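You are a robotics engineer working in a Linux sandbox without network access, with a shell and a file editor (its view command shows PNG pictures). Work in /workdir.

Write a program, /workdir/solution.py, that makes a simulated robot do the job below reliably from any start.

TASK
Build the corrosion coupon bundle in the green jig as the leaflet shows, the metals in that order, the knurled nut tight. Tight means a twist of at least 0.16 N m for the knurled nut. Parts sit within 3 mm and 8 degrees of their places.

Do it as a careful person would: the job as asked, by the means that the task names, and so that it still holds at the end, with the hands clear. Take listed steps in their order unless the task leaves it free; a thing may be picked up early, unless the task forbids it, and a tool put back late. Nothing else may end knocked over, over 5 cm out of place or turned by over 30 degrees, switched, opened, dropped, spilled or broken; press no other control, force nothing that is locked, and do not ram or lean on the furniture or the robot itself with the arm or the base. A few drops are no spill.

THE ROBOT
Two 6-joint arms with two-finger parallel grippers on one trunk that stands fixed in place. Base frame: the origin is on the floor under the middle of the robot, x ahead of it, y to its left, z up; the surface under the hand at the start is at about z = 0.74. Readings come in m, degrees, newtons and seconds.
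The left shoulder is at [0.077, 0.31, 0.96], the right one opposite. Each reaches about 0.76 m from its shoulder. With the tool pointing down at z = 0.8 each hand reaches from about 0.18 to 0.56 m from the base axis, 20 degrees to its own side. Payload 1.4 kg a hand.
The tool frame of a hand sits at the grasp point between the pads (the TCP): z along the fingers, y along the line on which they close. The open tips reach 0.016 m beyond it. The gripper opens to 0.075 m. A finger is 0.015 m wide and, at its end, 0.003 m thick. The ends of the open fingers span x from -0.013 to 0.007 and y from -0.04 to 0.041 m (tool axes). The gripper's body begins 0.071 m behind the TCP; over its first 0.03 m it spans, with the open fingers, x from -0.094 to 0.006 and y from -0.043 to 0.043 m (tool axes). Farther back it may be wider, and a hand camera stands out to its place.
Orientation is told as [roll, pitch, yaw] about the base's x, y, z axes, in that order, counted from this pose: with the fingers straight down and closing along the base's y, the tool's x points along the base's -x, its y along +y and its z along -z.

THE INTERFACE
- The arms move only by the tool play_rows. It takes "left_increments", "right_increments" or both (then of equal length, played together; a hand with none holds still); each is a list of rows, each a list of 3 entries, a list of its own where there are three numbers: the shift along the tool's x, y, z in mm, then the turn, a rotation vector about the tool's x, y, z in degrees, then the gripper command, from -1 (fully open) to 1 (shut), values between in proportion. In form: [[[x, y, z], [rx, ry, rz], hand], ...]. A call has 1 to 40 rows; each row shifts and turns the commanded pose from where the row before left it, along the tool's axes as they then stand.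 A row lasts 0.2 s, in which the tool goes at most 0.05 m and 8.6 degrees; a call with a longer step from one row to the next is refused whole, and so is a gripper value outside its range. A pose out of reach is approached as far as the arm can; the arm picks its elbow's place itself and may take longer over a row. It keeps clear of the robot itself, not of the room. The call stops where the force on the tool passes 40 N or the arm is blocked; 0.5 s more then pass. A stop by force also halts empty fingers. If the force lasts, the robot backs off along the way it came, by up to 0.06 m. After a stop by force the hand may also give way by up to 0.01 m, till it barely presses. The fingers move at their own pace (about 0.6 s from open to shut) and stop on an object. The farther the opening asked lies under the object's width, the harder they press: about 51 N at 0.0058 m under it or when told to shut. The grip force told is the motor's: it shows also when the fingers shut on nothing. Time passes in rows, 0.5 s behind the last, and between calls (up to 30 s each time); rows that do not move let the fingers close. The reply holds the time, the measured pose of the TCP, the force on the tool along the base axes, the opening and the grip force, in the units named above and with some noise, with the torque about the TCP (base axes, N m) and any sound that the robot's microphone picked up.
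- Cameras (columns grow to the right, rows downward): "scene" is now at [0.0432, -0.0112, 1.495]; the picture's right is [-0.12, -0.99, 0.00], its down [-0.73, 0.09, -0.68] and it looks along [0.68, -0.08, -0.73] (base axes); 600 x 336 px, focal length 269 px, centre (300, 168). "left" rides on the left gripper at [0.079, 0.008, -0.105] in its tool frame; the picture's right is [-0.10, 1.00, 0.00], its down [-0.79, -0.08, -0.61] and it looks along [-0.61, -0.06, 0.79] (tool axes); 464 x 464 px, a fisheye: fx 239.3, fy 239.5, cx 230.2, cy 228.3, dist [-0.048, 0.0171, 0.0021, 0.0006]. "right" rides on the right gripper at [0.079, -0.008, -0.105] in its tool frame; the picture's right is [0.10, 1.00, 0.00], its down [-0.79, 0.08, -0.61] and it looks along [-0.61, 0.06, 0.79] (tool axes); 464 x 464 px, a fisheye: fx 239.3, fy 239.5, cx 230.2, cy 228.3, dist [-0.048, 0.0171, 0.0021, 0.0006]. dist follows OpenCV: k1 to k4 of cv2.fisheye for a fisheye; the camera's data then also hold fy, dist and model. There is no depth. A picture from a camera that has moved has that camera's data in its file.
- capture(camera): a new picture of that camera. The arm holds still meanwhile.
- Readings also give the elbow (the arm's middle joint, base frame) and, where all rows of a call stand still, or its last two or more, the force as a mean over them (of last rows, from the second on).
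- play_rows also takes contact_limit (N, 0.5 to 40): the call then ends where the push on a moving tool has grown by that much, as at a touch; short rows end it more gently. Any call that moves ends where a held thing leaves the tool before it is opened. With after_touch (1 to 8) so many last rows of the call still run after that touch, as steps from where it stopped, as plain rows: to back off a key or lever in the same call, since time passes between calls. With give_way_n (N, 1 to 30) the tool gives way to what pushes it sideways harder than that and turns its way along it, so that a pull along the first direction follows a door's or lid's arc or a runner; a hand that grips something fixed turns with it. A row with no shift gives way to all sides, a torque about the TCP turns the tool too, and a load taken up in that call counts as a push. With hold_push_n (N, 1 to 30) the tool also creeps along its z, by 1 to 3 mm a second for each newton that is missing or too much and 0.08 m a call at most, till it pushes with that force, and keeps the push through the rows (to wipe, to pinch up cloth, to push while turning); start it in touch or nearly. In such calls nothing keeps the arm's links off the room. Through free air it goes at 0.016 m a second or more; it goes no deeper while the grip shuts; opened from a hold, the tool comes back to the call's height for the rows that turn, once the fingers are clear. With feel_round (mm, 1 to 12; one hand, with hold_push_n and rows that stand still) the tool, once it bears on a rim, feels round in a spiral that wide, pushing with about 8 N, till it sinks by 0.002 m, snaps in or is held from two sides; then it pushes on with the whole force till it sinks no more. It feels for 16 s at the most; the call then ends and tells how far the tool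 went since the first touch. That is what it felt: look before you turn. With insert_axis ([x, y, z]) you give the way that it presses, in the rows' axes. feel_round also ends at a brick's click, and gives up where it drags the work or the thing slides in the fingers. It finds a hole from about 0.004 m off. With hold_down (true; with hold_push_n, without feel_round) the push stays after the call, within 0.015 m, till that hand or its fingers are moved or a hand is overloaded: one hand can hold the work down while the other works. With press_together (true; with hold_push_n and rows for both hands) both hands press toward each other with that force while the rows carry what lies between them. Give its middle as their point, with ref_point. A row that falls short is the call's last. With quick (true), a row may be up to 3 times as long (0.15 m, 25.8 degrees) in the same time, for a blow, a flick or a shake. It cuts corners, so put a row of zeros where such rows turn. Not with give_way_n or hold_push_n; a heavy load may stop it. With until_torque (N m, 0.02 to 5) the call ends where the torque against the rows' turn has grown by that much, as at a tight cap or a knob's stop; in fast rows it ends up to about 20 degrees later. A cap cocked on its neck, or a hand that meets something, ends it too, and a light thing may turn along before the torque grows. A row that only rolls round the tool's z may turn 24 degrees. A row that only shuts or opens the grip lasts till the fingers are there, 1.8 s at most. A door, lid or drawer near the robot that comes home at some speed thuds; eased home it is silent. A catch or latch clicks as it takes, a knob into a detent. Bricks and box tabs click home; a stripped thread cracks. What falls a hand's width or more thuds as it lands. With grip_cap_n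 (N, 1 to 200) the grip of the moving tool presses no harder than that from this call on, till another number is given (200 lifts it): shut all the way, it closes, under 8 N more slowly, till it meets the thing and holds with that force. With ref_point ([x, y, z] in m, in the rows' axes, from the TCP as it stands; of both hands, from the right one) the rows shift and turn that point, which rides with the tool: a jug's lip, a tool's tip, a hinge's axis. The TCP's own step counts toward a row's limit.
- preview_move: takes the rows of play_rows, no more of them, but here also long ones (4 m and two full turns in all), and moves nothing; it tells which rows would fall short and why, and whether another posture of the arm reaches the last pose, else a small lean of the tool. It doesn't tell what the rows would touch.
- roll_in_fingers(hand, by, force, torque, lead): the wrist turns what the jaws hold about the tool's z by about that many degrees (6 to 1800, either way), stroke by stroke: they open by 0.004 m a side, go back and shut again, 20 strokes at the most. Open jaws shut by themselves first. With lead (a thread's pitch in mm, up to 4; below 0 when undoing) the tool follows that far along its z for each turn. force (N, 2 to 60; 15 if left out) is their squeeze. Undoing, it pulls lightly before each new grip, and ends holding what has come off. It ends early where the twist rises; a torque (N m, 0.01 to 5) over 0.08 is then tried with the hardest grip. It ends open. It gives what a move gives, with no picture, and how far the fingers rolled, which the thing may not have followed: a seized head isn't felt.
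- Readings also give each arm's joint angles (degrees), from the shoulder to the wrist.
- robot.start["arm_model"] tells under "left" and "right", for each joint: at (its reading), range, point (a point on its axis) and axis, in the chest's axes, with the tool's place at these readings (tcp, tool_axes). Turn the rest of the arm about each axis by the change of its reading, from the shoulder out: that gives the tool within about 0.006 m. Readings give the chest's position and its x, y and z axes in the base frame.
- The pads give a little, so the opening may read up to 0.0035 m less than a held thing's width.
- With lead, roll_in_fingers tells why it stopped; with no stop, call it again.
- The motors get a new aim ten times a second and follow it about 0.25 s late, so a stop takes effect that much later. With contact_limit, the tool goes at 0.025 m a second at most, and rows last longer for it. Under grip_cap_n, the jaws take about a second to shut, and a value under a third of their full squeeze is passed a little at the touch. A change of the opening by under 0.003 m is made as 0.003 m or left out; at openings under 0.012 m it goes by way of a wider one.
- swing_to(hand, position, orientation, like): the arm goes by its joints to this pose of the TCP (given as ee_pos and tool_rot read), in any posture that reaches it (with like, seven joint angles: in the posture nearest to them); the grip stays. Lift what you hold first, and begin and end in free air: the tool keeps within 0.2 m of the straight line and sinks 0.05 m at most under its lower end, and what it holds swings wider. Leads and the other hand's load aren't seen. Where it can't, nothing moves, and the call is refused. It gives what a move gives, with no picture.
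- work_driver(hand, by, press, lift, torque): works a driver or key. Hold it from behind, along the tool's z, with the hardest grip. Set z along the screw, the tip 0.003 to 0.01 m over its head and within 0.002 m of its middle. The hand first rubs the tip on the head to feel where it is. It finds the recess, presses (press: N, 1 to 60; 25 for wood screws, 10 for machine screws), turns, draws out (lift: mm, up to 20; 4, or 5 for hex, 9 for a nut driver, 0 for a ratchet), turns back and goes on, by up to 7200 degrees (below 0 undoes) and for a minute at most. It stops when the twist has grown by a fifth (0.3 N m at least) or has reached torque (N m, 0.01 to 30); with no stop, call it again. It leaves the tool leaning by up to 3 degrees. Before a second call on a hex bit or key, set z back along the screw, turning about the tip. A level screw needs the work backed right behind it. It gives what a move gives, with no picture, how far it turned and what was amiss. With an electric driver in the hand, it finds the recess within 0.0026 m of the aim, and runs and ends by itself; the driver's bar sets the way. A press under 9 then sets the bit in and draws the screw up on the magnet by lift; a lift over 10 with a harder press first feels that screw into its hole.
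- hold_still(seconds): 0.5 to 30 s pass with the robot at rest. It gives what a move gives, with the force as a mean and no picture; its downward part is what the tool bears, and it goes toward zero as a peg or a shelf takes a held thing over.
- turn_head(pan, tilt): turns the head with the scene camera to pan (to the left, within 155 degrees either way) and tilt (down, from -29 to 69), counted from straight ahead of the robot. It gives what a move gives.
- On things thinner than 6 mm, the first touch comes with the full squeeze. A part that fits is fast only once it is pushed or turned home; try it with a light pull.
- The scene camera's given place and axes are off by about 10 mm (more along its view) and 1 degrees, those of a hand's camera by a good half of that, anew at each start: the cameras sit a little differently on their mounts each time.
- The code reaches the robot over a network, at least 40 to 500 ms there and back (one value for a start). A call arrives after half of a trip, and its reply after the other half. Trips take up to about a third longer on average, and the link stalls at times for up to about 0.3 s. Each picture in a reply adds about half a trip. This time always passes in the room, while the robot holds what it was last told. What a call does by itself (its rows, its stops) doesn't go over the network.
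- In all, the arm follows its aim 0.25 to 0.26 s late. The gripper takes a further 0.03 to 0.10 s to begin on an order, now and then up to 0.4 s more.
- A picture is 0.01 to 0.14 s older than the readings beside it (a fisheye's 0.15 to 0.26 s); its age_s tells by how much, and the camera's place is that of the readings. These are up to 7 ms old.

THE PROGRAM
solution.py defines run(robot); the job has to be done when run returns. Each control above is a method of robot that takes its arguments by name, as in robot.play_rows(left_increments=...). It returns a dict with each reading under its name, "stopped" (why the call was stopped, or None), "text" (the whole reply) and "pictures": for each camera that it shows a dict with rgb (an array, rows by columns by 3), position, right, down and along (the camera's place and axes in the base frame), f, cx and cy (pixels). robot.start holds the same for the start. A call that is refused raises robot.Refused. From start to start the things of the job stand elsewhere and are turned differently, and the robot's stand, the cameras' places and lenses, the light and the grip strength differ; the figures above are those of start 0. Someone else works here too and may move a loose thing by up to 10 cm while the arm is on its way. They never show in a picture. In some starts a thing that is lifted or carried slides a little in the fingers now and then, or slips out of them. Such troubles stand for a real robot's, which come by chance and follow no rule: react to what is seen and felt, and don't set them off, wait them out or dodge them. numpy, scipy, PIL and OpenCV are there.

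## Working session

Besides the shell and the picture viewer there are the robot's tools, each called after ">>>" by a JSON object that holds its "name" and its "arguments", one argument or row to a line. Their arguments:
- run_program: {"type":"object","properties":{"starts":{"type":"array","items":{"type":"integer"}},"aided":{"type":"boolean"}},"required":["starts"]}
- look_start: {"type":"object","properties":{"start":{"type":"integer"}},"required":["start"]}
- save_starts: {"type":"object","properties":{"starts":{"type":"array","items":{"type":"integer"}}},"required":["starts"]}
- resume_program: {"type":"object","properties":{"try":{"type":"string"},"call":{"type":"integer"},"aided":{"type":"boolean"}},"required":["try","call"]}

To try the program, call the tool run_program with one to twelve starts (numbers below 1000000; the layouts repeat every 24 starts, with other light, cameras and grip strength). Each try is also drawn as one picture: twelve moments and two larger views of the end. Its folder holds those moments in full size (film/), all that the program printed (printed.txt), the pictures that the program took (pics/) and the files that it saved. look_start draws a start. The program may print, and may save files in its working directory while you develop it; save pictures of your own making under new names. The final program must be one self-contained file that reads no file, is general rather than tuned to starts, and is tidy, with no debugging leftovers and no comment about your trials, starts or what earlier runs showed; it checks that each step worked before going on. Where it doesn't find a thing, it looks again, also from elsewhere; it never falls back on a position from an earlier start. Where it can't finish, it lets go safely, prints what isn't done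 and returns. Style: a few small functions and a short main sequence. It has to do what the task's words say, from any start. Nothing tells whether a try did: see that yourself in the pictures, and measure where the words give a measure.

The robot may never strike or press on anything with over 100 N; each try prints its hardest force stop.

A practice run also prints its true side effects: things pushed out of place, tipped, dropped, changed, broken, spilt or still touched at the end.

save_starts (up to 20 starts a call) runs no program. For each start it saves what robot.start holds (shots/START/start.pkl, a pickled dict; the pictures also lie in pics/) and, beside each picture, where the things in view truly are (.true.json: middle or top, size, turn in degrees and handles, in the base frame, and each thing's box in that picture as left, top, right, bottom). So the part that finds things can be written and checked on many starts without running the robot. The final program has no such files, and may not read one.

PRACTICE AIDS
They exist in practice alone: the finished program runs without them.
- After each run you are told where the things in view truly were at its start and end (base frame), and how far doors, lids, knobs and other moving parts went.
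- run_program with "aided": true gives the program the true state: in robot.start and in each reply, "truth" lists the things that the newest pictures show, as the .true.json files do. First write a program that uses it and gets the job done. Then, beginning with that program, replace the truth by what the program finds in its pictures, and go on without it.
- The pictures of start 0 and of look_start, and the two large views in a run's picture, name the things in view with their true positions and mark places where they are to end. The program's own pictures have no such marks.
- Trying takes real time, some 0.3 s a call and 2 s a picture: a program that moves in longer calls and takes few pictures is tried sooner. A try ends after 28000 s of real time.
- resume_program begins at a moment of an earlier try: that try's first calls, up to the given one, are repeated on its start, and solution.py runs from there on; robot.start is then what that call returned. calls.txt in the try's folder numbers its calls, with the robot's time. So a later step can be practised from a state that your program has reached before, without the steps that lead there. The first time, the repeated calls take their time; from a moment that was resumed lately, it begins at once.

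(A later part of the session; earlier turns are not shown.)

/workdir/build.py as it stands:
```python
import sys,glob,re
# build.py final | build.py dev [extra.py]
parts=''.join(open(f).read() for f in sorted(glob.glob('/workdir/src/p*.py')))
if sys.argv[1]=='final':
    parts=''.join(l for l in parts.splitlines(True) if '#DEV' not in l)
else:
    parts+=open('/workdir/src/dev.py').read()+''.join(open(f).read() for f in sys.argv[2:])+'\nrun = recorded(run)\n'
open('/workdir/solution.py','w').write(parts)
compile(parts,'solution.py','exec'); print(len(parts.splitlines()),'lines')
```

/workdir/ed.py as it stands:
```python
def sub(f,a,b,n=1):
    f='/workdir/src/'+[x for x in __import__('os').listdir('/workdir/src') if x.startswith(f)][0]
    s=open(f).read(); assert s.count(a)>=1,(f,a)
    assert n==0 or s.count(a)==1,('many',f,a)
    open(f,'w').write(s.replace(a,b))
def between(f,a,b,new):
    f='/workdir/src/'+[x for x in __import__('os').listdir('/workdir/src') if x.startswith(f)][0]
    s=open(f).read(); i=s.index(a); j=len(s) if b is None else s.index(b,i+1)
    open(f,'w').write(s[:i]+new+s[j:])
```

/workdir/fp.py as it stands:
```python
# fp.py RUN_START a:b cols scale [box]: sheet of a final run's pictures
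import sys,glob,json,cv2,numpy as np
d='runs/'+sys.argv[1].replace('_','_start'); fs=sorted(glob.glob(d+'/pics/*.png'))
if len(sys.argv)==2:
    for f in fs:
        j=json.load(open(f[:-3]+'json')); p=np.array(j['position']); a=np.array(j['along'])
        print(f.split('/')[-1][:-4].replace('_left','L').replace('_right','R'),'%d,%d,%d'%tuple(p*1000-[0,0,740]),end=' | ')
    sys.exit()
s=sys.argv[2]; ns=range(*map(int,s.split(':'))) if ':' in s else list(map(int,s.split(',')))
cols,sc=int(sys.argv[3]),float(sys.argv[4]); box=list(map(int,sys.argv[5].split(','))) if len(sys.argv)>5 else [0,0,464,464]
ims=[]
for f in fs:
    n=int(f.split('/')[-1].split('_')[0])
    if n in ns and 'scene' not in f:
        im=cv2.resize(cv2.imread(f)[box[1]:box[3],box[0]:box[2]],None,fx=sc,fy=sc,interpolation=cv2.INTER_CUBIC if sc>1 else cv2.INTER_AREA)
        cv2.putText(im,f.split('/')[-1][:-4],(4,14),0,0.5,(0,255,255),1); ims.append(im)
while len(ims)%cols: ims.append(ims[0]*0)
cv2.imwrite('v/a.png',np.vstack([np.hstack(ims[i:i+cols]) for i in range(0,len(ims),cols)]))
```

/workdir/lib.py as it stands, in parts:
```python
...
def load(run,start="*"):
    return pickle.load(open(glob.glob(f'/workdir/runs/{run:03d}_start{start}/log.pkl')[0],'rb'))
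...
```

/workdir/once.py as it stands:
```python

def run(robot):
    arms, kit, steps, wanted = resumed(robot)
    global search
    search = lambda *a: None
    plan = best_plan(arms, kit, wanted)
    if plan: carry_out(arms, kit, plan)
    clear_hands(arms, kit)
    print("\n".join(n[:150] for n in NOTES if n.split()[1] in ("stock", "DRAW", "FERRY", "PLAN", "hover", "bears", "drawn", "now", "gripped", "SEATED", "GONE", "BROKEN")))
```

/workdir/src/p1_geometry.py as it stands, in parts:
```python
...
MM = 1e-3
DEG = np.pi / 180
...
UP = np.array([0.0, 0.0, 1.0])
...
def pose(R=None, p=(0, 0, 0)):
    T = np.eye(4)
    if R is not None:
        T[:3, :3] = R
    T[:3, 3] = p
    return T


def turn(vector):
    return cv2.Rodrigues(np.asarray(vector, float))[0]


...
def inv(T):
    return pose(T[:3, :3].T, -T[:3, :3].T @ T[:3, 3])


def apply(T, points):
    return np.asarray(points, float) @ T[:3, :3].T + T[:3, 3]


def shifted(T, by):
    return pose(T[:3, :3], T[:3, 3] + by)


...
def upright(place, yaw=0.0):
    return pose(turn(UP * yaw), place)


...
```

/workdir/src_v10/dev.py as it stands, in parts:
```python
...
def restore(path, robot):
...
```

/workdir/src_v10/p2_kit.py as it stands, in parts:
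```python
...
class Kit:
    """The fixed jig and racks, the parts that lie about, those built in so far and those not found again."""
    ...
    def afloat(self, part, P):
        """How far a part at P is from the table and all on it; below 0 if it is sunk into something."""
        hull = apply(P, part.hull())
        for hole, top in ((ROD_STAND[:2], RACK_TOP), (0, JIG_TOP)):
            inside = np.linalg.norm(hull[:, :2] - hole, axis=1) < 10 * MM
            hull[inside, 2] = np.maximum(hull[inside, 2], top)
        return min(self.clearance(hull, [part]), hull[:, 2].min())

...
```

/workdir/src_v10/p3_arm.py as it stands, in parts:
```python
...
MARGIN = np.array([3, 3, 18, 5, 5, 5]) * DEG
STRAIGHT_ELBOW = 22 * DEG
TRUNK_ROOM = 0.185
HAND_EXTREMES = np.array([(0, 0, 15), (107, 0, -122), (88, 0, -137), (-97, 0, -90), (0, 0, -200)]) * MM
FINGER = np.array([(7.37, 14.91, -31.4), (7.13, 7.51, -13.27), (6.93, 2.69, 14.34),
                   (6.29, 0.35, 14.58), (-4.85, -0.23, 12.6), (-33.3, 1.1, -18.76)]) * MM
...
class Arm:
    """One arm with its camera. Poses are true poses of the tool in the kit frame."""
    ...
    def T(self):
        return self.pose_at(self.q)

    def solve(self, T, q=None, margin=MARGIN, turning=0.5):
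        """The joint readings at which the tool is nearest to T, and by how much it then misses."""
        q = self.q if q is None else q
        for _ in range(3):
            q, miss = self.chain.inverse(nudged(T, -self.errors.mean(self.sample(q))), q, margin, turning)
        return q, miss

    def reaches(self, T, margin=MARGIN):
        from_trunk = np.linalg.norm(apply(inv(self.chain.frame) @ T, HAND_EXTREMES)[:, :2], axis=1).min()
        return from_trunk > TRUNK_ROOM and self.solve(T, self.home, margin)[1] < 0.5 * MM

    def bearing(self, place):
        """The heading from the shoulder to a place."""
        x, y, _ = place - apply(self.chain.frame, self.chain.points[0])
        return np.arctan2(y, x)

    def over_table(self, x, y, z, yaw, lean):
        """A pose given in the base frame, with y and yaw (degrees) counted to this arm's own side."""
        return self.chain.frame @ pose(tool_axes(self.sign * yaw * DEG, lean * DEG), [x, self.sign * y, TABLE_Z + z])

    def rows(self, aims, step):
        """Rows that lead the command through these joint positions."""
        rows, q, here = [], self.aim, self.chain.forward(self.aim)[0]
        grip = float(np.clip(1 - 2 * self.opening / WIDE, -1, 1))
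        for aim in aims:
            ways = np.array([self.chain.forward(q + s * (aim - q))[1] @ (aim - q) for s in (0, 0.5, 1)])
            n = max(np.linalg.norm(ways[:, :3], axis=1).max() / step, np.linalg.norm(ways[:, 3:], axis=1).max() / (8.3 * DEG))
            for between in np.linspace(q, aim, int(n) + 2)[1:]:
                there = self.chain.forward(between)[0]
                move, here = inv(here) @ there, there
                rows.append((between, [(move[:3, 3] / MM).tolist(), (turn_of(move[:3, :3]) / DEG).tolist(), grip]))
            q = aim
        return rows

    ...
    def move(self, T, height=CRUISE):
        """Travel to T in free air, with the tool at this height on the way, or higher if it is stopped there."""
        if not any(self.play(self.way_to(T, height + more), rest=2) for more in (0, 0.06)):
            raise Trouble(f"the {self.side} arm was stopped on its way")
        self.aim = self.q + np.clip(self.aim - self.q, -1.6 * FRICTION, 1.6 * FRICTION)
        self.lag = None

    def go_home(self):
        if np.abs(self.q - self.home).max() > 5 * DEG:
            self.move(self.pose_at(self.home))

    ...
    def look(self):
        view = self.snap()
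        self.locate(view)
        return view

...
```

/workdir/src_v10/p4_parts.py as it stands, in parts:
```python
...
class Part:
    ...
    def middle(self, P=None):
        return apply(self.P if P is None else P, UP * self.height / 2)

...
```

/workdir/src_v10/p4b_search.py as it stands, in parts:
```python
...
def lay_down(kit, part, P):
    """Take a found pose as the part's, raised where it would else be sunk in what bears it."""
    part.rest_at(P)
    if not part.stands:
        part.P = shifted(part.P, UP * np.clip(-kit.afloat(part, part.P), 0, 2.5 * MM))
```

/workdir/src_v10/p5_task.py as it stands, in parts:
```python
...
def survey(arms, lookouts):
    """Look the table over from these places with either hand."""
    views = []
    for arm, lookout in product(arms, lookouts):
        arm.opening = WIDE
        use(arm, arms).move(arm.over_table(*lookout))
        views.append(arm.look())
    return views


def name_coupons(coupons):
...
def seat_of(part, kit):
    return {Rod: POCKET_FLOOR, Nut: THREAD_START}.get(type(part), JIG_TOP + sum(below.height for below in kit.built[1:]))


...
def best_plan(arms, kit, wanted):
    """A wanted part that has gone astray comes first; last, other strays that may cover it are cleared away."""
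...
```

```bash
cd /workdir && cat src/p1_geometry.py; cat pv.py pv3.py pv5.py d4.py
```

```text
"""Build the corrosion coupon bundle in the green jig and tighten its knurled nut.

The jig and the racks are the landmarks: each picture from a hand is matched to their edges, which tells where the hand truly is.
Every part is looked at before it is gripped, in the fingers and in its seat; one that is missed or dropped is searched for.
"""
from collections import namedtuple
from itertools import islice, product

import cv2
import numpy as np
from scipy.linalg import block_diag
from scipy.ndimage import gaussian_filter1d
from scipy.optimize import lsq_linear
from scipy.spatial.transform import Rotation

MM = 1e-3
DEG = np.pi / 180
TABLE_Z = 0.74
GLARE = 245
UP = np.array([0.0, 0.0, 1.0])
RANDOM = np.random.default_rng(0)


class Trouble(Exception):
    """A step that cannot be finished."""


class Mislaid(Trouble):
    """A part is not where it was thought to be."""


# ---------------------------------------------------------------- geometry

def pose(R=None, p=(0, 0, 0)):
    T = np.eye(4)
    if R is not None:
        T[:3, :3] = R
    T[:3, 3] = p
    return T


def turn(vector):
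    return cv2.Rodrigues(np.asarray(vector, float))[0]


def turn_of(R):
    return Rotation.from_matrix(R).as_rotvec()


def inv(T):
    return pose(T[:3, :3].T, -T[:3, :3].T @ T[:3, 3])


def apply(T, points):
    return np.asarray(points, float) @ T[:3, :3].T + T[:3, 3]


def shifted(T, by):
    return pose(T[:3, :3], T[:3, 3] + by)


def nudged(T, x):
    """T shifted by x[:3] and turned about its own origin by x[3:6]."""
    return pose(turn(x[3:6]) @ T[:3, :3], T[:3, 3] + x[:3])


def gap(A, B):
    """The nudge that takes pose B to pose A."""
    return np.r_[A[:3, 3] - B[:3, 3], turn_of(A[:3, :3] @ B[:3, :3].T)]


def unit(v):
    return v / (np.linalg.norm(v, axis=-1, keepdims=True) + 1e-12)


def heading(angle):
    return np.array([np.cos(angle), np.sin(angle), 0.0])


def yaw_of(P):
    return np.arctan2(P[1, 0], P[0, 0])


def upright(place, yaw=0.0):
    return pose(turn(UP * yaw), place)


def wrap(angle, period=2 * np.pi):
    return (angle + period / 2) % period - period / 2


def tool_axes(yaw, lean, roll=0.0):
    """Fingers leaning from straight down towards the heading yaw."""
    return turn(UP * yaw) @ turn([0, -lean, 0]) @ turn(UP * roll) @ np.diag([-1.0, 1.0, -1.0])


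# ---------------------------------------------------------------- pictures

class View:
    """A picture, its lens and the pose T of its camera."""

    def __init__(self, picture):
        self.rgb = np.asarray(picture["rgb"], np.float32)
        axes = np.array([picture["right"], picture["down"], picture["along"]], float).T
        self.T = pose(Rotation.from_matrix(axes).as_matrix(), picture["position"])
        self.f = np.array([picture["f"], picture.get("fy", picture["f"])])
        self.c = np.array([picture["cx"], picture["cy"]])
        self.k = picture.get("dist")
        self.free = np.ones(self.rgb.shape[:2], np.uint8)
        if self.k is not None:
            v, u = np.indices(self.free.shape)
            self.free[np.hypot(u - self.c[0], v - self.c[1]) > 1.04 * self.f[0]] = 0
        self.free[:3] = self.free[-3:] = self.free[:, :3] = self.free[:, -3:] = 0

    def stretch(self, angle):
        a, k = angle * angle, self.k
        return 1 + a * (k[0] + a * (k[1] + a * (k[2] + a * k[3])))

    def lens(self, X):
        if self.k is None:
            return X[..., :2] / np.maximum(X[..., 2:], 1e-3) * self.f + self.c
        r = np.hypot(X[..., 0], X[..., 1]) + 1e-12
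        angle = np.minimum(np.arctan2(r, X[..., 2]), 1.6)
        return X[..., :2] * (angle * self.stretch(angle) / r)[..., None] * self.f + self.c

    def pixels(self, points, T=None):
        return self.lens(apply(inv(self.T if T is None else T), points))

    def rays(self, uv):
        m = (np.asarray(uv, float) - self.c) / self.f
        depth = np.ones(m.shape[:-1] + (1,))
        if self.k is not None:
            angle = radius = np.linalg.norm(m, axis=-1, keepdims=True) + 1e-12
            for _ in range(6):
                angle = radius / self.stretch(angle)
            m, depth = m * np.sin(angle) / radius, np.cos(angle)
        return unit(np.concatenate([m, depth], -1)) @ self.T[:3, :3].T

    def on_level(self, uv, z):
        rays = self.rays(uv)
        return self.T[:3, 3] + rays * (z - self.T[2, 3]) / np.minimum(rays[..., 2:], -1e-3)

    def sample(self, uv, image=None, how=cv2.INTER_LINEAR):
        image = self.rgb if image is None else image
        flat = np.asarray(uv, np.float32).reshape(-1, 2)
        padded = np.resize(flat, (len(flat) // 512 + 1, 512, 2))
        values = cv2.remap(image, padded, None, how).reshape((-1,) + image.shape[2:])
        return values[:len(flat)].reshape(np.shape(uv)[:-1] + image.shape[2:])

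    def shows(self, uv):
        return self.sample(uv, self.free, cv2.INTER_NEAREST) > 0

    def hide(self, points, margin=3):
        """Leave out of use the part of the picture behind the hull of these points."""
        hull = cv2.convexHull(np.round(self.pixels(points)).astype(np.int32))
        cv2.fillConvexPoly(self.free, hull, 0)
        cv2.polylines(self.free, [hull], True, 0, 2 * margin)


# An outline is an array of edge samples: a point and the edge's direction there.

def line(a, b, n, trim=0.06):
    a, b = np.asarray(a, float), np.asarray(b, float)
    points = a + np.linspace(trim, 1 - trim, n)[:, None] * (b - a)
    return np.stack([points, np.tile(unit(b - a), (n, 1))], 1)


def loop(corners, z, spacing):
    pairs = zip(corners, np.roll(corners, -1, 0))
    return np.vstack([line([*a, z], [*b, z], max(3, int(np.linalg.norm(b - a) / spacing)), 0.12 / max(1, np.linalg.norm(b - a) / 0.025))
                      for a, b in pairs])


def arc(centre, radius, n, middle=0.0, span=2 * np.pi):
    a = middle + span * ((np.arange(n) + 0.5) / n - 0.5)
    out = np.c_[np.cos(a), np.sin(a), 0 * a]
    return np.stack([np.asarray(centre) + radius * out, np.cross(UP, out)], 1)


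def flanks(foot, top, radius, eye, n):
    """The two sides of a cylinder as seen from eye."""
    side = radius * unit(np.cross(np.subtract(top, foot), np.subtract(foot, eye)))
    return np.vstack([line(foot - side, top - side, n, 0), line(top + side, foot + side, n, 0)])


def placed(T, outline):
    return np.stack([apply(T, outline[:, 0]), outline[:, 1] @ T[:3, :3].T], 1)


def rectangle(x0, x1, y0, y1):
    return np.array([(x0, y0), (x1, y0), (x1, y1), (x0, y1)], float)


def drawn(view, outline):
    """Pixels of an outline and the normals to it in the picture."""
    uv = view.pixels(outline[:, 0])
    along = unit(view.pixels(outline[:, 0] + 1e-4 * outline[:, 1]) - uv)
    return uv, np.c_[-along[:, 1], along[:, 0]]


def find_edges(view, uv, normals, reach):
    """Per sample: distance along the normal to the best edge, its strength, its step in brightness."""
    steps = np.arange(-reach - 2, reach + 2.01, 0.5)
    along = np.c_[normals[:, 1], -normals[:, 0]]
    spots = uv[:, None] + steps[:, None] * normals[:, None]
    profile = sum(view.sample(spots + k * along[:, None]) for k in (-0.8, 0, 0.8)) / 3
    slope = 2 * gaussian_filter1d(profile, 1.2, axis=1, order=1)
    size = np.linalg.norm(slope, axis=2)
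    peak = np.zeros(size.shape)
    peak[:, 4:-4] = (size[:, 4:-4] >= size[:, 5:-3]) & (size[:, 4:-4] > size[:, 3:-5])
    peak *= size * np.exp(-0.5 * (steps / (0.7 * reach)) ** 2)
    rows, best = np.arange(len(uv)), np.clip(peak.argmax(1), 1, len(steps) - 2)
    a, b, c = (size[rows, best + k] for k in (-1, 0, 1))
    distance = steps[best] + 0.25 * (a - c) / np.minimum(a - 2 * b + c, -1e-6)
    return distance, b * (peak[rows, best] > 0), slope[rows, best].sum(1) / (np.sqrt(3) * b + 1e-6)


def fit_edges(shots, spread, x=None, reaches=(4, 3, 2, 2), faint=4.0):
    """Fit parameters x (prior: 0 +- spread) so that outlines lie on the pictures' edges.

    shots: pairs of a view and a function from x to the outline in the view's frame.
    Returns x, its covariance and the share of the samples that lie on an edge (of those not lost in glare).
    """
    n = len(spread)
    x = np.r_[np.zeros(n) if x is None else x, 0.0]
    spread = np.r_[spread, 0.15]
    for reach in reaches:
        rows, errors, weights, glare = [], [], [], []
        for view, outline_of in shots:
            uv, normals = drawn(view, outline_of(x[:n]))
            seen = view.shows(uv)
            if not seen.any():
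                continue
            uv, normals = uv[seen], normals[seen]
            distance, strength, step = find_edges(view, uv, normals, reach)
            moves = [((view.pixels(outline_of(x[:n] + d)[seen, 0]) - uv) * normals).sum(1) / 1e-3
                     for d in np.diag(spread[:n]) * 1e-3]
            rows.append(np.array(moves + [step * spread[n]]).T)
            errors.append(distance - step * x[n])
            weights.append(strength ** 2 / (strength ** 2 + (2 * faint) ** 2) * (strength > faint))
            glare.append(view.sample([uv - 1.5 * normals, uv + 1.5 * normals]).min((0, 2)) > GLARE)
        if not rows:
            return x[:n], np.diag(spread[:n] ** 2), 0.0
        J, error, weight = np.vstack(rows), np.concatenate(errors), np.concatenate(weights)
        dx = np.zeros(n + 1)
        for width in reach * np.array([0.6, 0.4, 0.3, 0.2, 0.2]):
            w = weight / (1 + ((error - J @ dx) / width) ** 2) ** 2 / 0.4 ** 2
            H = J.T @ (J * w[:, None]) + np.eye(n + 1)
            dx = np.linalg.solve(H, J.T @ (w * error) - x / spread)
        x = x + dx * spread
    on_edge = (np.abs(error - J @ dx) < 0.7) & (weight > 0)
    share = on_edge.mean() / max(0.5, np.mean(on_edge | ~np.concatenate(glare)))
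    return x[:n], (np.linalg.inv(H) * np.outer(spread, spread))[:n, :n], share


def edge_maps(view, blur, where=1):
    """For eight directions of the normal, how much of an edge lies near each pixel."""
    smooth = cv2.GaussianBlur(view.rgb, (0, 0), 0.8)
    gx, gy = cv2.Sobel(smooth, cv2.CV_32F, 1, 0), cv2.Sobel(smooth, cv2.CV_32F, 0, 1)
    maps = []
    for a in np.arange(8) * np.pi / 8:
        c, s = np.float32(np.cos(a)), np.float32(np.sin(a))
        m = np.linalg.norm(gx * c + gy * s, axis=2) - 1.5 * np.linalg.norm(gy * c - gx * s, axis=2)
        m = np.clip(m / 80, 0, 1) * view.free * where
        maps.append(cv2.GaussianBlur(m, (0, 0), blur) - cv2.GaussianBlur(m, (0, 0), 4 * blur))
    return np.array(maps)


def on_edges(view, maps, outline, pivot, nudges):
    """How well an outline lies on the edge maps after each of these nudges about a pivot."""
    normals = drawn(view, outline)[1]
    bins = np.round(np.arctan2(normals[:, 1], normals[:, 0]) / (np.pi / 8)).astype(int) % 8
    turns = Rotation.from_rotvec(-nudges[:, 3:]).as_matrix()
    uv = view.pixels((outline[:, 0] - pivot) @ turns + (pivot + nudges[:, :3])[:, None])
    uv = np.clip(np.round(uv).astype(int), 0, np.array(view.free.shape[::-1]) - 1)
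    return maps[bins, uv[..., 1], uv[..., 0]].mean(1)


def search_pose(view, outline, spread, blurs=(4.0, 2.0, 1.0)):
    """The nudge of the camera, within about spread, that best lays an outline on the picture."""
    outline = outline[view.shows(view.pixels(outline[:, 0]))]
    if len(outline) < 10:
        return np.zeros(6)
    outline = outline[::max(1, len(outline) // 150)]
    best = np.zeros((1, 6))
    for level, blur in enumerate(blurs):
        maps = edge_maps(view, blur)
        for step in range(3):
            first = level == step == 0
            width = 1.0 if first else 0.35 * 0.72 ** (3 * level + step)
            tries = best[RANDOM.integers(len(best), size=3000 if first else 700)]
            tries = np.vstack([best, tries + RANDOM.normal(size=tries.shape) * spread * width])
            score = on_edges(view, maps, outline, view.T[:3, 3], -tries) * (1 - 0.004 * ((tries / spread) ** 2).sum(1))
            best = tries[np.argsort(-score)[:24 if level == 0 else 8]]
    return best[0]

def run(robot):
    kit = Kit()
    arms = [Arm(robot, side, kit) for side in ("left", "right")]
    for arm in arms: arm.go_home()
    rng = np.random.default_rng(int(abs(robot.start["left_ee_pos"][0]) * 1e4)); out = []
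    t = time.time()
    while len(out) < 700 and time.time() - t < 500:
        arm = arms[rng.integers(2)]
        p = np.array([rng.uniform(0.19, 0.32), arm.sign * rng.uniform(-0.2, 0.4), rng.choice([0.012, 0.03, 0.065, 0.15], p=[.5, .15, .15, .2])])
        yaw, lean = arm.bearing(p) + rng.uniform(-150, 150) * DEG, rng.uniform(-42, 52) * DEG
        T = pose(tool_axes(yaw, lean), p)
        q, miss = arm.solve(T, arm.home)
        if miss > 0.5 * MM: continue
        here, rows = arm.chain.forward(arm.aim)[0], []
        out_q = arm.solve(shifted(T, [0.1, 0, 0.06]), q)[0]
        for between in [*np.linspace(arm.aim, out_q, 7)[1:], *np.linspace(out_q, q, 4)[1:]]:
            there = arm.chain.forward(between)[0]
            move, here = inv(here) @ there, there
            rows.append([(move[:3, 3] / MM).tolist(), (turn_of(move[:3, :3]) / DEG).tolist(), -1])
        try: r = robot.preview_move(**{arm.side + "_increments": rows})["text"]
        except robot.Refused as e: r = "REFUSED " + str(e)
        out.append((arm.side, T, q, yaw, lean, r))
    LOG[1:] = []
    pickle.dump(out, open("pv.pkl", "wb"))
    print(len(out)); print(*[o[-1][:400] for o in out[:4]], sep="\n")
from lib import *
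from scipy.optimize import differential_evolution
D=pickle.load(open('pv.pkl','rb')); F,bad=pickle.load(open('pvF.pkl','rb'))
sg=np.array([1 if d['side']=='left' else -1 for d in D])
pts=np.array([d['pts'] for d in D]); pts[...,1]*=sg[:,None]; q=np.array([d['q'] for d in D])/DEG
H=np.array([apply(d['T'],HAND_EXTREMES) for d in D]); H[...,1]*=sg[:,None]
def bar(p,x,z,y=0.31): return np.linalg.norm(p-np.stack([0*p[...,0]+x,np.clip(p[...,1],-y,y),0*p[...,0]+z],-1),axis=-1)
def rule(v):
    a=bar(pts[:,3],v[0],v[1])<v[2]
    b=bar(H,v[0],v[1]).min(1)<v[3]
    c=np.linalg.norm(H[...,:2],axis=2).min(1)<v[4]
    d=q[:,0]+v[6]*q[:,1]>v[5]
    return a,b,c,d
def cost(v):
    r=np.any(rule(v),0); return 6*(bad&~r).sum()+(r&~bad).sum()
R=differential_evolution(cost,[(-0.02,0.12),(0.85,1),(0.12,0.3),(0.05,0.25),(0.1,0.22),(40,130),(-0.5,1.5)],seed=1,popsize=25,maxiter=150,polish=False)
v=R.x; print(np.round(v*1000)); r=rule(v); A=np.any(r,0)
print('missed',(bad&~A).sum(),'lost',(A&~bad).sum(),'of',(~bad).sum(),[(int((x&bad).sum()),int((x&~bad).sum())) for x in r])
import re
for k in np.where(bad&~A)[0]:
    d=D[k]; print(d['side'][0],np.round(d['T'][:3,3]*1000),'yaw %.0f lean %.0f'%(d['yaw']/DEG,d['lean']/DEG),np.round(q[k]),np.round(pts[k,3]*1000),d['rows'],re.search(r'short by ([\d.]+)',d['r'])[1])
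from lib import *
from scipy.optimize import differential_evolution
D=pickle.load(open('pv.pkl','rb')); n0=len(D); D+=pickle.load(open('pv_real.pkl','rb'))
bad=np.array([d['last'] for d in D]); real=np.arange(len(D))>=n0
sg=np.array([1 if d['side']=='left' else -1 for d in D])
pts=np.array([d['pts'] for d in D]); pts[...,1]*=sg[:,None]; q=np.array([d['q'] for d in D])/DEG
H=np.array([apply(d['T'],HAND_EXTREMES) for d in D]); H[...,1]*=sg[:,None]
def bar(p,x,z,y=0.31): return np.linalg.norm(p-np.stack([0*p[...,0]+x,np.clip(p[...,1],-y,y),0*p[...,0]+z],-1),axis=-1)
def rule(v):
    a=np.linalg.norm(pts[:,3]-v[:3],axis=1)<v[3]
    b=bar(pts[:,3],v[4],v[5],v[6])<v[7]
    c=np.linalg.norm(H[...,:2],axis=2).min(1)<v[8]
    d=bar(H,v[9],v[10]).min(1)<v[11]
    return a,b,c,d
def cost(v):
    r=np.any(rule(v),0); return 4*(bad&~r).sum()+(r&~bad&~real).sum()+3*(r&~bad&real).sum()
R=differential_evolution(cost,[(-0.02,0.15),(0.2,0.36),(0.85,1.05),(0.1,0.3),(-0.05,0.1),(0.8,1.05),(0,0.31),(0.1,0.3),(0.1,0.22),(0,0.1),(0.85,1),(0.05,0.2)],seed=1,popsize=15,maxiter=250,polish=False)
v=R.x; print(np.round(v*1000)); r=rule(v); A=np.any(r,0)
print('missed',(bad&~A).sum(),'lost',(A&~bad&~real).sum(),'of',(~bad&~real).sum(),'real lost',(A&real).sum(),[(int((x&bad).sum()),int((x&~bad).sum())) for x in r])
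import re
for k in np.where(bad&~A)[0]:
    d=D[k]; print(d['side'][0],np.round(d['T'][:3,3]*1000),'yaw %.0f lean %.0f'%(d['yaw']/DEG,d['lean']/DEG),np.round(q[k]),np.round(pts[k,3]*1000),d['rows'],re.search(r'short by ([\d.]+)',d['r'])[1])
for k in np.where(A&real)[0][:12]: print(D[k]['where'],np.round(D[k]['T'][:3,3]*1000),np.round(q[k]),np.round(pts[k,3]*1000),[int(x[k]) for x in r])
# plans for all rings of all layouts, in the order in which the job would take them
from lib import *
import sys,time,copy
best=pickle.load(open('firstcp.pkl','rb'))
def one(k):
    arms,kit,steps,w=restore(best[k][0],None); out=[]; t=time.time()
    for wanted in steps:
        for n in range(5):
            plan=best_plan(arms,kit,wanted)
            if plan is None: out.append('NONE %s %s'%(wanted.name,[np.round(p.P[:2,3]/MM) for p in kit.loose if wanted in (p,type(p))])); break
            part=plan.part; lean=np.degrees(np.arccos(-plan.T[2,2]))
            if plan.pull is not None:
                out.append('DRAW %s %s %s l%.0f c%.0f %.0f'%(part.name[:3],np.round(part.P[:2,3]/MM),plan.arm.side[0],lean,plan.cost,np.linalg.norm(plan.pull)/MM)); part.P=shifted(part.P,plan.pull)
            elif plan.yaw is None:
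                if isinstance(part,Ring): out.append('ferry %s %s %s l%.0f c%.0f'%(part.name[:3],np.round(part.P[:2,3]/MM),plan.arm.side[0],lean,plan.cost))
                part.P=upright(free_middle(arms[0],kit),np.pi if isinstance(part,Plate) else 0)
            else:
                kit.loose.remove(part); part.P=upright(UP*seat_of(part,kit),0); kit.built.append(part); break
    return '%d %.0fs '%(k,time.time()-t)+' | '.join(out)
if __name__=='__main__':
    from multiprocessing import Pool
    with Pool(2) as p:
        for r in p.imap(one,[int(a) for a in sys.argv[1:]] or sorted(best)): print(r,flush=True)
```

```bash
cd /workdir && export OMP_NUM_THREADS=1 && python -c "
import pickle,numpy as np,collections,re
D=pickle.load(open('pv.pkl','rb'))
print(D[0].keys())
c=collections.Counter(re.sub(r'[-\d.]+','#',d['r'])[:330] for d in D)
for k,v in c.most_common(12): print(v,k); print()
print([d['r'] for d in D if d['last']][0])
print([d['r'] for d in D if d['rows'] and not d['last']][:2])
"; ls runs | tail -8; python - <<'E'
import pickle,glob
for f in glob.glob('/workdir/runs/03[6-8]*/'): print(f)
E
```

```text
dict_keys(['side', 'T', 'q', 'yaw', 'lean', 'why', 'last', 'pts', 'rows', 'r'])
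1548 every row is in reach

153 left hand would fall short: row # (row #: the arm would meet the robot's body; short by # m and # degrees; no clear posture reaches the last pose from here; it does with the tool turned by [#, #, #] degrees about the base axes)

152 right hand would fall short: row # (row #: the arm would meet the robot's body; short by # m and # degrees; no clear posture reaches the last pose from here; it does with the tool turned by [#, #, #] degrees about the base axes)

50 right hand would fall short: row #, # (row #: the arm would meet the robot's body; short by # m and # degrees; no clear posture reaches the last pose from here)

33 left hand would fall short: row #, # (row #: the arm would meet the robot's body; short by # m and # degrees; no clear posture reaches the last pose from here)

33 left hand would fall short: row #, # (row #: the arm would meet the robot's body; short by # m and # degrees; no clear posture reaches the last pose from here; it does with the tool turned by [#, #, #] degrees about the base axes)

30 right hand would fall short: row #, # (row #: the arm would meet the robot's body; short by # m and # degrees; no clear posture reaches the last pose from here; it does with the tool turned by [#, #, #] degrees about the base axes)

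30 left hand would fall short: row #, #, # (row #: the arm would meet the robot's body; short by # m and # degrees; no clear posture reaches the last pose from here)

26 right hand would fall short: row #, #, # (row #: the arm would meet the robot's body; short by # m and # degrees; no clear posture reaches the last pose from here)

17 right hand would fall short: row # (row #: the arm would meet the robot's body; short by # m and # degrees; no clear posture reaches the last pose from here)

9 left hand would fall short: row # (row #: the arm would meet the robot's body; short by # m and # degrees; no clear posture reaches the last pose from here)

7 right hand would fall short: row #, #, # (row #: the arm would meet the robot's body; short by # m and # degrees; no clear posture reaches the last pose from here; it does with the tool turned by [#, #, #] degrees about the base axes)

right hand would fall short: row 8, 9 (row 8: the arm would meet the robot's body; short by 0.04 m and 0.0 degrees; no clear posture reaches the last pose from here)
[]
035_start185
035_start186
035_start187
035_start188
037_start188
038_start0
038_start184
038_start188
/workdir/runs/037_start188/
/workdir/runs/038_start184/
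/workdir/runs/038_start188/
/workdir/runs/038_start0/
```

```bash
cd /workdir && export OMP_NUM_THREADS=1 && cat > pv6.py <<'E'
from lib import *
D=pickle.load(open('pv.pkl','rb')); R=pickle.load(open('pv_real.pkl','rb'))
bad=np.array([d['last'] for d in D])
for name,f in (('tcp x',lambda d:d['T'][0,3]),('wrist x',lambda d:apply(d['T'],[0,0,-0.2])[0]),('min x',lambda d:apply(d['T'],HAND_EXTREMES)[:,0].min()),('mid x',lambda d:apply(d['T'],[0,0,-0.1])[0])):
    v=np.array([f(d) for d in D]); r=np.array([f(d) for d in R])
    print(name,np.round(np.percentile(v[bad],[50,90,99,100])*1000),'real',np.round(np.percentile(r,[0,1,5,20,50])*1000),len(r))
print(D[0]['T'], D[0]['pts'], apply(inv(D[0]['T']),D[0]['pts'][3]-[0,0,0.74]))
E
python pv6.py
cat > pw.py <<'E'

def run(robot):
    kit = Kit()
    arms = [Arm(robot, side, kit) for side in ("left", "right")]
    for arm in arms: arm.go_home()
    arms[1].move(arms[1].over_table(0.36, 0.0, 0.06, -30, 10))
    arm = arms[0]
    for x, y in ((0.36, 0), (0.3, 0.03), (0.25, 0), (0.25, -0.1), (0.25, 0.1)):
        q = arm.solve(arm.over_table(x, y, 0.03, -30, 10), arm.home)[0]
        rows = [r for _, r in arm.rows([q], 0.15)]
        t = time.time()
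        r = robot.preview_move(left_increments=rows)
        print(len(rows), round(time.time() - t, 2), {k: v for k, v in r.items()})
E
python build.py dev pw.py
```

```text
tcp x [225. 276. 306. 319.] real [248. 257. 259. 266. 268.] 838
wrist x [194. 250. 297. 319.] real [216. 224. 231. 233. 235.] 838
min x [142. 198. 220. 223.] real [123. 133. 139. 140. 142.] 838
mid x [213. 249. 268. 278.] real [232. 242. 248. 250. 252.] 838
[[-0.3 -1.  -0.1  0.3]
 [-0.9  0.3 -0.2  0.3]
 [ 0.2  0.  -1.   0.8]
 [ 0.   0.   0.   1. ]] [[0.1 0.3 0.9]
 [0.1 0.3 1. ]
 [0.2 0.3 1.2]
 [0.3 0.4 1. ]
 [0.3 0.4 0.9]
 [0.3 0.4 0.9]] [-0.2 -0.   0.5]
1913 lines
```

>>> {"name": "run_program", "arguments": {
  "starts": [0],
  "aided": true
}}

```text
start 0: the program ran to its end; ended at 12 s after 8 calls; force stops 0; side effects: none; picture: runs/039_start0/film.png
truly, at the start (base frame, m): tie rod middle [0.511, -0.175, 0.79], turned -90.0 degrees; end plate middle [0.511, -0.235, 0.766], turned 0.0 degrees; copper coupon middle [0.511, 0.185, 0.766], turned 0.0 degrees; spacer middle [0.444, -0.38, 0.744], turned -129.0 degrees; lead coupon middle [0.511, 0.069, 0.766], turned 0.0 degrees; spacer middle [0.42, -0.276, 0.744], turned -74.0 degrees; brass coupon middle [0.511, 0.301, 0.766], turned 0.0 degrees; iron coupon middle [0.511, 0.127, 0.766], turned 0.0 degrees; spacer middle [0.409, -0.002, 0.744], turned -167.0 degrees; aluminium coupon middle [0.511, 0.243, 0.766], turned 0.0 degrees; end plate middle [0.511, -0.293, 0.766], turned 0.0 degrees; knurled nut middle [0.591, -0.136, 0.746], turned -152.0 degrees
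truly, at the end (base frame, m): tie rod middle [0.511, -0.175, 0.79], turned -90.0 degrees; end plate middle [0.511, -0.235, 0.766], turned 0.0 degrees; copper coupon middle [0.511, 0.185, 0.766], turned 0.0 degrees; spacer middle [0.444, -0.38, 0.744], turned -129.0 degrees; lead coupon middle [0.511, 0.069, 0.766], turned 0.0 degrees; spacer middle [0.42, -0.276, 0.744], turned -74.0 degrees; brass coupon middle [0.511, 0.301, 0.766], turned 0.0 degrees; iron coupon middle [0.511, 0.127, 0.766], turned 0.0 degrees; spacer middle [0.409, -0.002, 0.744], turned -167.0 degrees; aluminium coupon middle [0.511, 0.243, 0.766], turned 0.0 degrees; end plate middle [0.511, -0.293, 0.766], turned 0.0 degrees; knurled nut middle [0.591, -0.136, 0.746], turned -152.0 degrees
03], 'yaw': 0.0, 'tilt': 0, 'foot_top_z': [0.764, 0.767]}, {'name': 'knurled nut', 'centre': [0.591, -0.136, 0.746], 'size': [0.026, 0.026, 0.013], 'yaw': -152.0, 'tilt': 0, 'foot_top_z': [0.74, 0.753]}], 'pictures': {}}
4 0.21 {'stopped': None, 'text': "left hand would fall short: row 4 (row 4: the arm would meet the robot's body; short by 0.004 m and 0.0 degrees; no clear posture reaches the last pose from here; it does with the tool turned by [-13.0, 7.0, -3.0] degrees about the base axes)", 'left hand would fall short': "row 4 (row 4: the arm would meet the robot's body; short by 0.004 m and 0.0 degrees; no clear posture reaches the last pose from here; it does with the tool turned by [-13.0, 7.0, -3.0] degrees about the base axes)", 'truth': [{'name': 'tie rod', 'centre': [0.511, -0.175, 0.79], 'size': [0.013, 0.015, 0.094], 'yaw': -90.0, 'tilt': 0, 'foot_top_z': [0.743, 0.837]}, {'name': 'end plate', 'centre': [0.511, -0.235, 0.766], 'size': [0.051, 0.025, 0.003], 'yaw': 0.0, 'tilt': 0, 'foot_top_z':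 [0.764, 0.767]}, {'name': 'copper coupon', 'centre': [0.511, 0.185, 0.766], 'size': [0.051, 0.025, 0.003], 'yaw': 0.0, 'tilt': 0, 'foot_top_z': [0.764, 0.767]}, {'name': 'spacer', 'centre': [0.444, -0.38, 0.744], 'size': [0.014, 0.014, 0.008], 'yaw': -129.0, 'tilt': 0, 'foot_top_z': [0.74, 0.748]}, {'name': 'lead coupon', 'centre': [0.511, 0.069, 0.766], 'size': [0.051, 0.025, 0.003], 'yaw': 0.0, 'tilt': 0, 'foot_top_z': [0.764, 0.767]}, {'name': 'spacer', 'centre': [0.42, -0.276, 0.744], 'size': [0.014, 0.014, 0.008], 'yaw': -74.0, 'tilt': 0, 'foot_top_z': [0.74, 0.748]}, {'name': 'brass coupon', 'centre': [0.511, 0.301, 0.766], 'size': [0.051, 0.025, 0.003], 'yaw': 0.0, 'tilt': 0, 'foot_top_z': [0.764, 0.767]}, {'name': 'iron coupon', 'centre': [0.511, 0.127, 0.766], 'size': [0.051, 0.025, 0.003], 'yaw': 0.0, 'tilt': 0, 'foot_top_z': [0.764, 0.767]}, {'name': 'spacer', 'centre': [0.409, -0.002, 0.744], 'size': [0.014, 0.014, 0.008], 'yaw': -167.0, 'tilt': 0, 'foot_top_z': [0.74, 0.748]}, {'name': 'aluminium coupon', 'centre': [0.511, 0.243, 0.766], 'size': [0.051, 0.025, 0.003], 'yaw': 0.0, 'tilt': 0, 'foot_top_z': [0.764, 0.767]}, {'name': 'end plate', 'centre': [0.511, -0.293, 0.766], 'size': [0.051, 0.025, 0.003], 'yaw': 0.0, 'tilt': 0, 'foot_top_z': [0.764, 0.767]}, {'name': 'knurled nut', 'centre': [0.591, -0.136, 0.746], 'size': [0.026, 0.026, 0.013], 'yaw': -152.0, 'tilt': 0, 'foot_top_z': [0.74, 0.753]}], 'pictures': {}}
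calls 9 real s 8 cpu 1
```

```bash
cd /workdir && python - <<'E'
import pickle
L=pickle.load(open('runs/039_start0/log.pkl','rb'))[0]
for n,k,r in L:
    if n=='preview_move': print(r['text'])
E
```

```text
left hand would fall short: row 4, 5 (row 4: the arm would meet the other arm; short by 0.021 m and 1.0 degrees; no clear posture reaches the last pose from here)
left hand would fall short: row 4, 5 (row 4: the arm would meet the other arm; short by 0.032 m and 2.0 degrees; no clear posture reaches the last pose from here; it does with the tool turned by [4.0, -14.0, 2.0] degrees about the base axes)
left hand would fall short: row 4, 5 (row 4: the arm would meet the other arm; short by 0.117 m and 5.0 degrees; no clear posture reaches the last pose from here)
left hand would fall short: row 4, 5, 6 (row 4: the arm would meet the other arm; short by 0.074 m and 3.0 degrees; no clear posture reaches the last pose from here; it does with the tool turned by [14.0, 4.0, 2.0] degrees about the base axes)
left hand would fall short: row 4 (row 4: the arm would meet the robot's body; short by 0.004 m and 0.0 degrees; no clear posture reaches the last pose from here; it does with the tool turned by [-13.0, 7.0, -3.0] degrees about the base axes)
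```

```bash
cd /workdir && export OMP_NUM_THREADS=1 && python - <<'E'
from ed import *
sub('p3_','''TRUNK_ROOM = 0.185
HAND_EXTREMES = np.array([(0, 0, 15), (107, 0, -122), (88, 0, -137), (-97, 0, -90), (0, 0, -200)]) * MM
''','''NEAR_BODY = 0.3
''')
between('p3_','    def reaches(self','    def bearing(self','''    def reaches(self, T, margin=MARGIN):
        return self.solve(T, self.home, margin)[1] < 0.5 * MM and self.clears_body(T)

    def clears_body(self, T):
        """Whether the arm at T keeps clear of the robot's body; near to it the robot is asked."""
        if apply(inv(self.chain.frame) @ T, -0.1 * UP)[0] > NEAR_BODY:
            return True
        aims = [self.solve(shifted(T, by), self.home)[0] for by in ([0.1, 0, 0.06], [-0.006, 0, 0])]
        rows = [row for _, row in self.rows(aims, 0.15, 30 * DEG)]
        return "robot's body" not in self.robot.preview_move(**{self.side + "_increments": rows})["text"]

''')
sub('p3_','def rows(self, aims, step):','def rows(self, aims, step, swing=8.3 * DEG):')
sub('p3_','.max() / (8.3 * DEG))','.max() / swing)')
sub('p5_','''        views.append(arm.look())
    return views
''','''        views.append(arm.look())
    arms[-1].go_home()
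    return views
''')
E
cat >> lib.py <<'E'
HAND_EXTREMES = np.array([(0, 0, 15), (107, 0, -122), (88, 0, -137), (-97, 0, -90), (0, 0, -200)]) * MM
ASKED=[0]
def _clears(self,T):
    B=inv(self.chain.frame)@T
    if apply(B,-0.1*UP)[0]>NEAR_BODY: return True
    ASKED[0]+=1
    return np.linalg.norm(apply(B,HAND_EXTREMES)[:,:2],axis=1).min()>0.185
Arm.clears_body=_clears
E
cat > rp.py <<'E'
# plans for a ring resting at given places near the kit
from lib import *
import sys,time
best=pickle.load(open('firstcp.pkl','rb'))
k=int(sys.argv[1])
arms,kit,steps,w=restore(best[k][0],None)
print(inv(arms[0].chain.frame)[:3,3])
for part in steps[:12]:
    if isinstance(part,type): part=[p for p in kit.loose if isinstance(p,Spacer)][0]
    kit.loose.remove(part); part.P=upright(UP*seat_of(part,kit),0); kit.built.append(part)
sp=[p for p in kit.loose if isinstance(p,Spacer)][0]
for tilt in (0,10,16,22):
  for mid in ([-50,16,6],[-50,14,6.5],[-49,17,5]):
    R=turn([-tilt*DEG,0,0]); P=pose(R,np.array(mid)*MM-R@UP*0.004)
    lay_down(kit,sp,P); t=time.time()
    plan=best_plan(arms,kit,Spacer)
    print(tilt,mid,sp.stands,sp.middle()/MM,round(kit.afloat(sp,sp.P)/MM,1),None if plan is None else (plan.arm.side,round(plan.cost),np.degrees([np.arccos(-plan.T[2,2]), np.arctan2(plan.T[1, 2], plan.T[0, 2])]),plan.span,plan.yaw,plan.pull),round(time.time()-t,1))
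E
python rp.py $((184%24)); python fp.py 2>&1 | tail -1; tail -5 runs/035_start184/calls.txt; ls runs/035_start184/pics | tail -50 | tr '\n' ' '
```

```text
[ 0.5 -0.   0.7]
0 [-50, 16, 6] True [-50.  16.   4.] 0.0 ('left', 43, array([ 54., -67.]), None, None, array([-0.,  0., -0.])) 28.1
0 [-50, 14, 6.5] True [-50.  14.   4.] 0.0 ('left', 43, array([ 54. , -67.2]), None, None, array([-0.,  0., -0.])) 26.1
0 [-49, 17, 5] True [-49.  17.   4.] 0.0 None 25.7
10 [-50, 16, 6] True [-50.  16.   4.] 0.0 ('left', 43, array([ 54., -67.]), None, None, array([-0.,  0., -0.])) 26.1
10 [-50, 14, 6.5] True [-50.  14.   4.] 0.0 ('left', 43, array([ 54. , -67.2]), None, None, array([-0.,  0., -0.])) 26.7
10 [-49, 17, 5] True [-49.  17.   4.] 0.0 None 27.6
16 [-50, 16, 6] True [-50.  16.   4.] 0.0 ('left', 43, array([ 54., -67.]), None, None, array([-0.,  0., -0.])) 28.4
16 [-50, 14, 6.5] True [-50.  14.   4.] 0.0 ('left', 43, array([ 54. , -67.2]), None, None, array([-0.,  0., -0.])) 27.6
16 [-49, 17, 5] True [-49.  17.   4.] 0.0 None 28.0
22 [-50, 16, 6] False [-50.   16.    6.3] 0.0 None 19.7
22 [-50, 14, 6.5] False [-50.   14.    6.5] 0.2 ('left', 105, array([ 49. , -20.5]), 0.014, None, None) 17.2
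22 [-49, 17, 5] False [-49.   17.    6.3] 0.0 None 19.0
IndexError: list index out of range
474 1016.1 s play_rows
475 1016.2 s capture
476 1047.0 s play_rows
477 1047.8 s play_rows
478 1050.8 s play_rows
472_right.json 472_right.png 474_right.json 474_right.png 476_right.json 476_right.png 478_right.json 478_right.png 480_right.json 480_right.png 484_left.json 484_left.png 486_left.json 486_left.png 488_left.json 488_left.png 490_left.json 490_left.png 492_left.json 492_left.png 494_left.json 494_left.png 496_left.json 496_left.png 498_left.json 498_left.png 500_left.json 500_left.png 502_left.json 502_left.png 505_right.json 505_right.png 507_right.json 507_right.png 509_right.json 509_right.png 512_right.json 512_right.png 514_right.json 514_right.png 516_right.json 516_right.png 518_right.json 518_right.png 520_right.json 520_right.png 522_right.json 522_right.png 524_right.json 524_right.png 
```

```bash
cd /workdir && python mkfresh.py 188 12 once.py
```

```text
1943 lines
```

>>> {"name": "resume_program", "arguments": {
  "try": "035_start188",
  "call": 388,
  "aided": true
}}

```text
start 188: the program ran to its end; ended at 888 s after 166 calls; force stops 0; side effects: none; picture: runs/040_start188/film.png
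truly, at the start (base frame, m): tie rod middle [0.511, -0.175, 0.79], turned -90.0 degrees; end plate middle [0.511, -0.235, 0.766], turned 0.0 degrees; copper coupon middle [0.511, 0.185, 0.766], turned 0.0 degrees; lead coupon middle [0.511, 0.069, 0.766], turned 0.0 degrees; spacer middle [0.412, -0.087, 0.744], turned 164.0 degrees; brass coupon middle [0.511, 0.301, 0.766], turned 0.0 degrees; iron coupon middle [0.511, 0.127, 0.766], turned 0.0 degrees; aluminium coupon middle [0.511, 0.243, 0.766], turned 0.0 degrees; end plate middle [0.511, -0.293, 0.766], turned 0.0 degrees; knurled nut middle [0.403, -0.453, 0.746], turned -51.0 degrees
truly, at the end (base frame, m): end plate middle [0.505, -0.05, 0.762], turned -89.0 degrees; copper coupon middle [0.505, -0.05, 0.773], turned 89.0 degrees; lead coupon middle [0.505, -0.05, 0.784], turned 90.0 degrees; brass coupon middle [0.505, -0.05, 0.795], turned -90.0 degrees; iron coupon middle [0.505, -0.05, 0.806], turned 90.0 degrees; spacer middle [0.543, 0.028, 0.746], turned 71.0 degrees; aluminium coupon middle [0.505, -0.05, 0.817], turned 90.0 degrees; end plate middle [0.511, -0.293, 0.766], turned 0.0 degrees; knurled nut middle [0.403, -0.453, 0.746], turned -51.0 degrees
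[46] stock knurled nut [-101.2 -403.4   -0.2] 0.87
[46] stock spacer [-267.6  -67.7    1.3] 0.89
[128] PLAN spacer [-267.6  -67.7    1.3] right 23 lean/yaw/end [  6.  60. -75.] 14 True
[132] hover [ 1.8 -4.   0.3 -5.3 -3.5  1.1]
[134] hover [ 0.6  0.8 -0.3 -1.6 -1.5 -7. ]
[143] gripped 12.0 4.2 [-272.6  -70.7    3.7] [-269.6  -66.3   -1.2]
[158] BROKEN OFF stopped in row 5 (right hand): the force on the tool changed by as much as was asked; the commanded pose now lies on the row's line, 
[161] SEATED spacer 0.48 true-est alumi [-0.1  0.1 -2.5] tilt 0 0.5
calls 167 real s 182 cpu 19
```

```bash
cd /workdir && grep -v "locate\| fit " runs/040_start188/notes.txt | tail -22 | cut -c1-220; grep " fit " runs/040_start188/notes.txt | tail -32 | cut -c1-120; cat show.py
```

```text
[7] mount 1.0 [  9.2  -3.1 -17.1   7.   10.4   1.3]
[29] mount 0.99 [-1.2  1.1 -2.3 -5.6 -2.2 -4.2]
[46] stock knurled nut [-101.2 -403.4   -0.2] 0.87
[46] stock spacer [-267.6  -67.7    1.3] 0.89
[46] CHECKPOINT 818
[128] PLAN spacer [-267.6  -67.7    1.3] right 23 lean/yaw/end [  6.  60. -75.] 14 True
[132] hover [ 1.8 -4.   0.3 -5.3 -3.5  1.1]
[134] hover [ 0.6  0.8 -0.3 -1.6 -1.5 -7. ]
[143] gripped 12.0 4.2 [-272.6  -70.7    3.7] [-269.6  -66.3   -1.2]
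[144] hold 0.38 [ 0.  -0.  16.2] true-est space [ 1.3 -3.  -2.8] tilt 180 
[147] hold 0.91 [ 0.9 -0.1 21. ] true-est space [-0.5  1.9  2.6] tilt 177 SLID
[149] hold 0.94 [ 0.8 -0.1 21. ] true-est space [-0.2  1.4  2.4] tilt 177 
[149] over [-10.   -9.8   5.6] [-33.   43.6  -9.5]
[151] hold 0.83 [ 0.9 -0.1 21. ] true-est space [-0.7  1.2  2.5] tilt 179 
[151] over [-2.4 -1.5  3.5] [-8.8 13.5  3.6]
[153] hold 0.89 [ 0.7 -0.1 21. ] true-est space [-0.2  1.6  3.2] tilt 180 
[153] over [-0.8 -0.8  6.8] [ 0.   2.3 -2.8]
[157] entered 0 [-0.4  1.2 -4.2] 6.5
[158] BROKEN OFF stopped in row 5 (right hand): the force on the tool changed by as much as was asked; the commanded pose now lies on the row's line, as far along as the tool got [  1.7   5.1 119.5] [ 26.9  56.1  47.2  7
[158] lowered [ 2.3  4.1 98.5] -18.5 78 -1.1
[161] SEATED spacer 0.48 true-est alumi [-0.1  0.1 -2.5] tilt 0 0.5
[46] fit spacer 0.95 [-0.   0.4 -0.   0.   0.   0. ]
[130] fit spacer 0.88 [-1.2 -0.2  0.3  0.   0.   0. ]
[130] fit spacer 0.88 [-0.4 -0.2  0.4  0.   0.   0. ]
[130] fit spacer 0.89 [-0.5 -0.5  0.3  0.   0.   0. ]
[130] fit spacer 0.89 [-0.6 -0.8  0.2  0.   0.   0. ]
[132] fit spacer 0.66 [-1.3  0.3 -0.5  0.  -0.  -0. ]
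[132] fit spacer 0.78 [-0.3  0.3  0.8  0.  -0.   0. ]
[132] fit spacer 0.78 [-0.5  0.   0.6  0.  -0.   0. ]
[132] fit spacer 0.78 [-0.5  0.3  0.9  0.  -0.   0. ]
[134] fit spacer 0.83 [-0.4 -0.6  0.6  0.  -0.  -0. ]
[134] fit spacer 0.83 [-0.2 -0.4  0.8  0.  -0.  -0. ]
[134] fit spacer 0.83 [-0.7 -0.6  1.6  0.  -0.  -0. ]
[134] fit spacer 0.83 [-0.9 -1.   1.5  0.  -0.  -0. ]
[144] fit spacer 0.38 [ 1.3 -0.   0.   0.1 -0.   0. ]
[147] fit spacer 0.31 [-0.1 -0.  -0.   0.   0.  -0. ]
[147] fit spacer 0.91 [-0.3  0.  -1.9 -0.3 -0.1 -0. ]
[147] fit spacer 0.86 [-0.1  0.   0.8 -0.4 -0.  -0. ]
[147] fit spacer 0.4 [-0.2  0.  -2.4 -0.1 -0.1 -0. ]
[147] fit rod tip 0.71 [-0.   0.3 -0.   0.5 -2.   0. ]
[149] fit spacer 0.94 [ 0.   0.   0.  -0.2 -0.2 -0. ]
[149] fit spacer 0.91 [ 0.3 -0.   2.6  0.2 -0.1 -0. ]
[149] fit spacer 0.4 [-0.2  0.  -1.3 -0.  -0.2 -0. ]
[149] fit spacer 0.44 [ 0.1  0.   1.3 -0.  -0.1 -0. ]
[151] fit spacer 0.83 [-0. -0.  0.  0. -0. -0.]
[151] fit spacer 0.77 [ 0.2 -0.   2.6  0.1  0.1 -0. ]
[151] fit spacer 0.47 [-0.2 -0.  -1.6 -0.1 -0.1 -0.1]
[151] fit spacer 0.45 [ 0.1 -0.   0.9 -0.   0.  -0.1]
[153] fit spacer 0.89 [ 0.2 -0.   0.   0.2 -0.1  0. ]
[153] fit spacer 0.89 [ 0.1 -0.   3.   0.1 -0.   0. ]
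[153] fit spacer 0.4 [-0.2  0.  -1.5 -0.2 -0.3 -0.1]
[153] fit spacer 0.37 [ 0.1  0.   1.1 -0.2 -0.1  0. ]
[161] fit spacer 0.48 [ 0.1  0.1  0.   0.3 -0.3  0.6]
from lib import *
import sys
# show.py run first:last [cols scale box]
log,kept=load(*[int(x) for x in sys.argv[1].split('_')])
sel=sys.argv[2]
if ':' in sel:
    a,b=[int(x) for x in sel.split(':')]; ks=[k for k in kept if a<=k['n']<=b]
else: ks=[k for k in kept if k['n'] in [int(x) for x in sel.split(',')]]
cols=int(sys.argv[3]) if len(sys.argv)>3 else 4
sc=float(sys.argv[4]) if len(sys.argv)>4 else 1
box=[int(x) for x in sys.argv[5].split(',')] if len(sys.argv)>5 else (0,0,464,340)
raw=os.environ.get('RAW')
sheet([render(kept_view(log,k),[] if raw else k['outlines'],box,sc,str(k['n'])+k['side'][0],mask=bool(os.environ.get('MASK')),gamma=float(os.environ.get('G',1))) for k in ks],cols)
```

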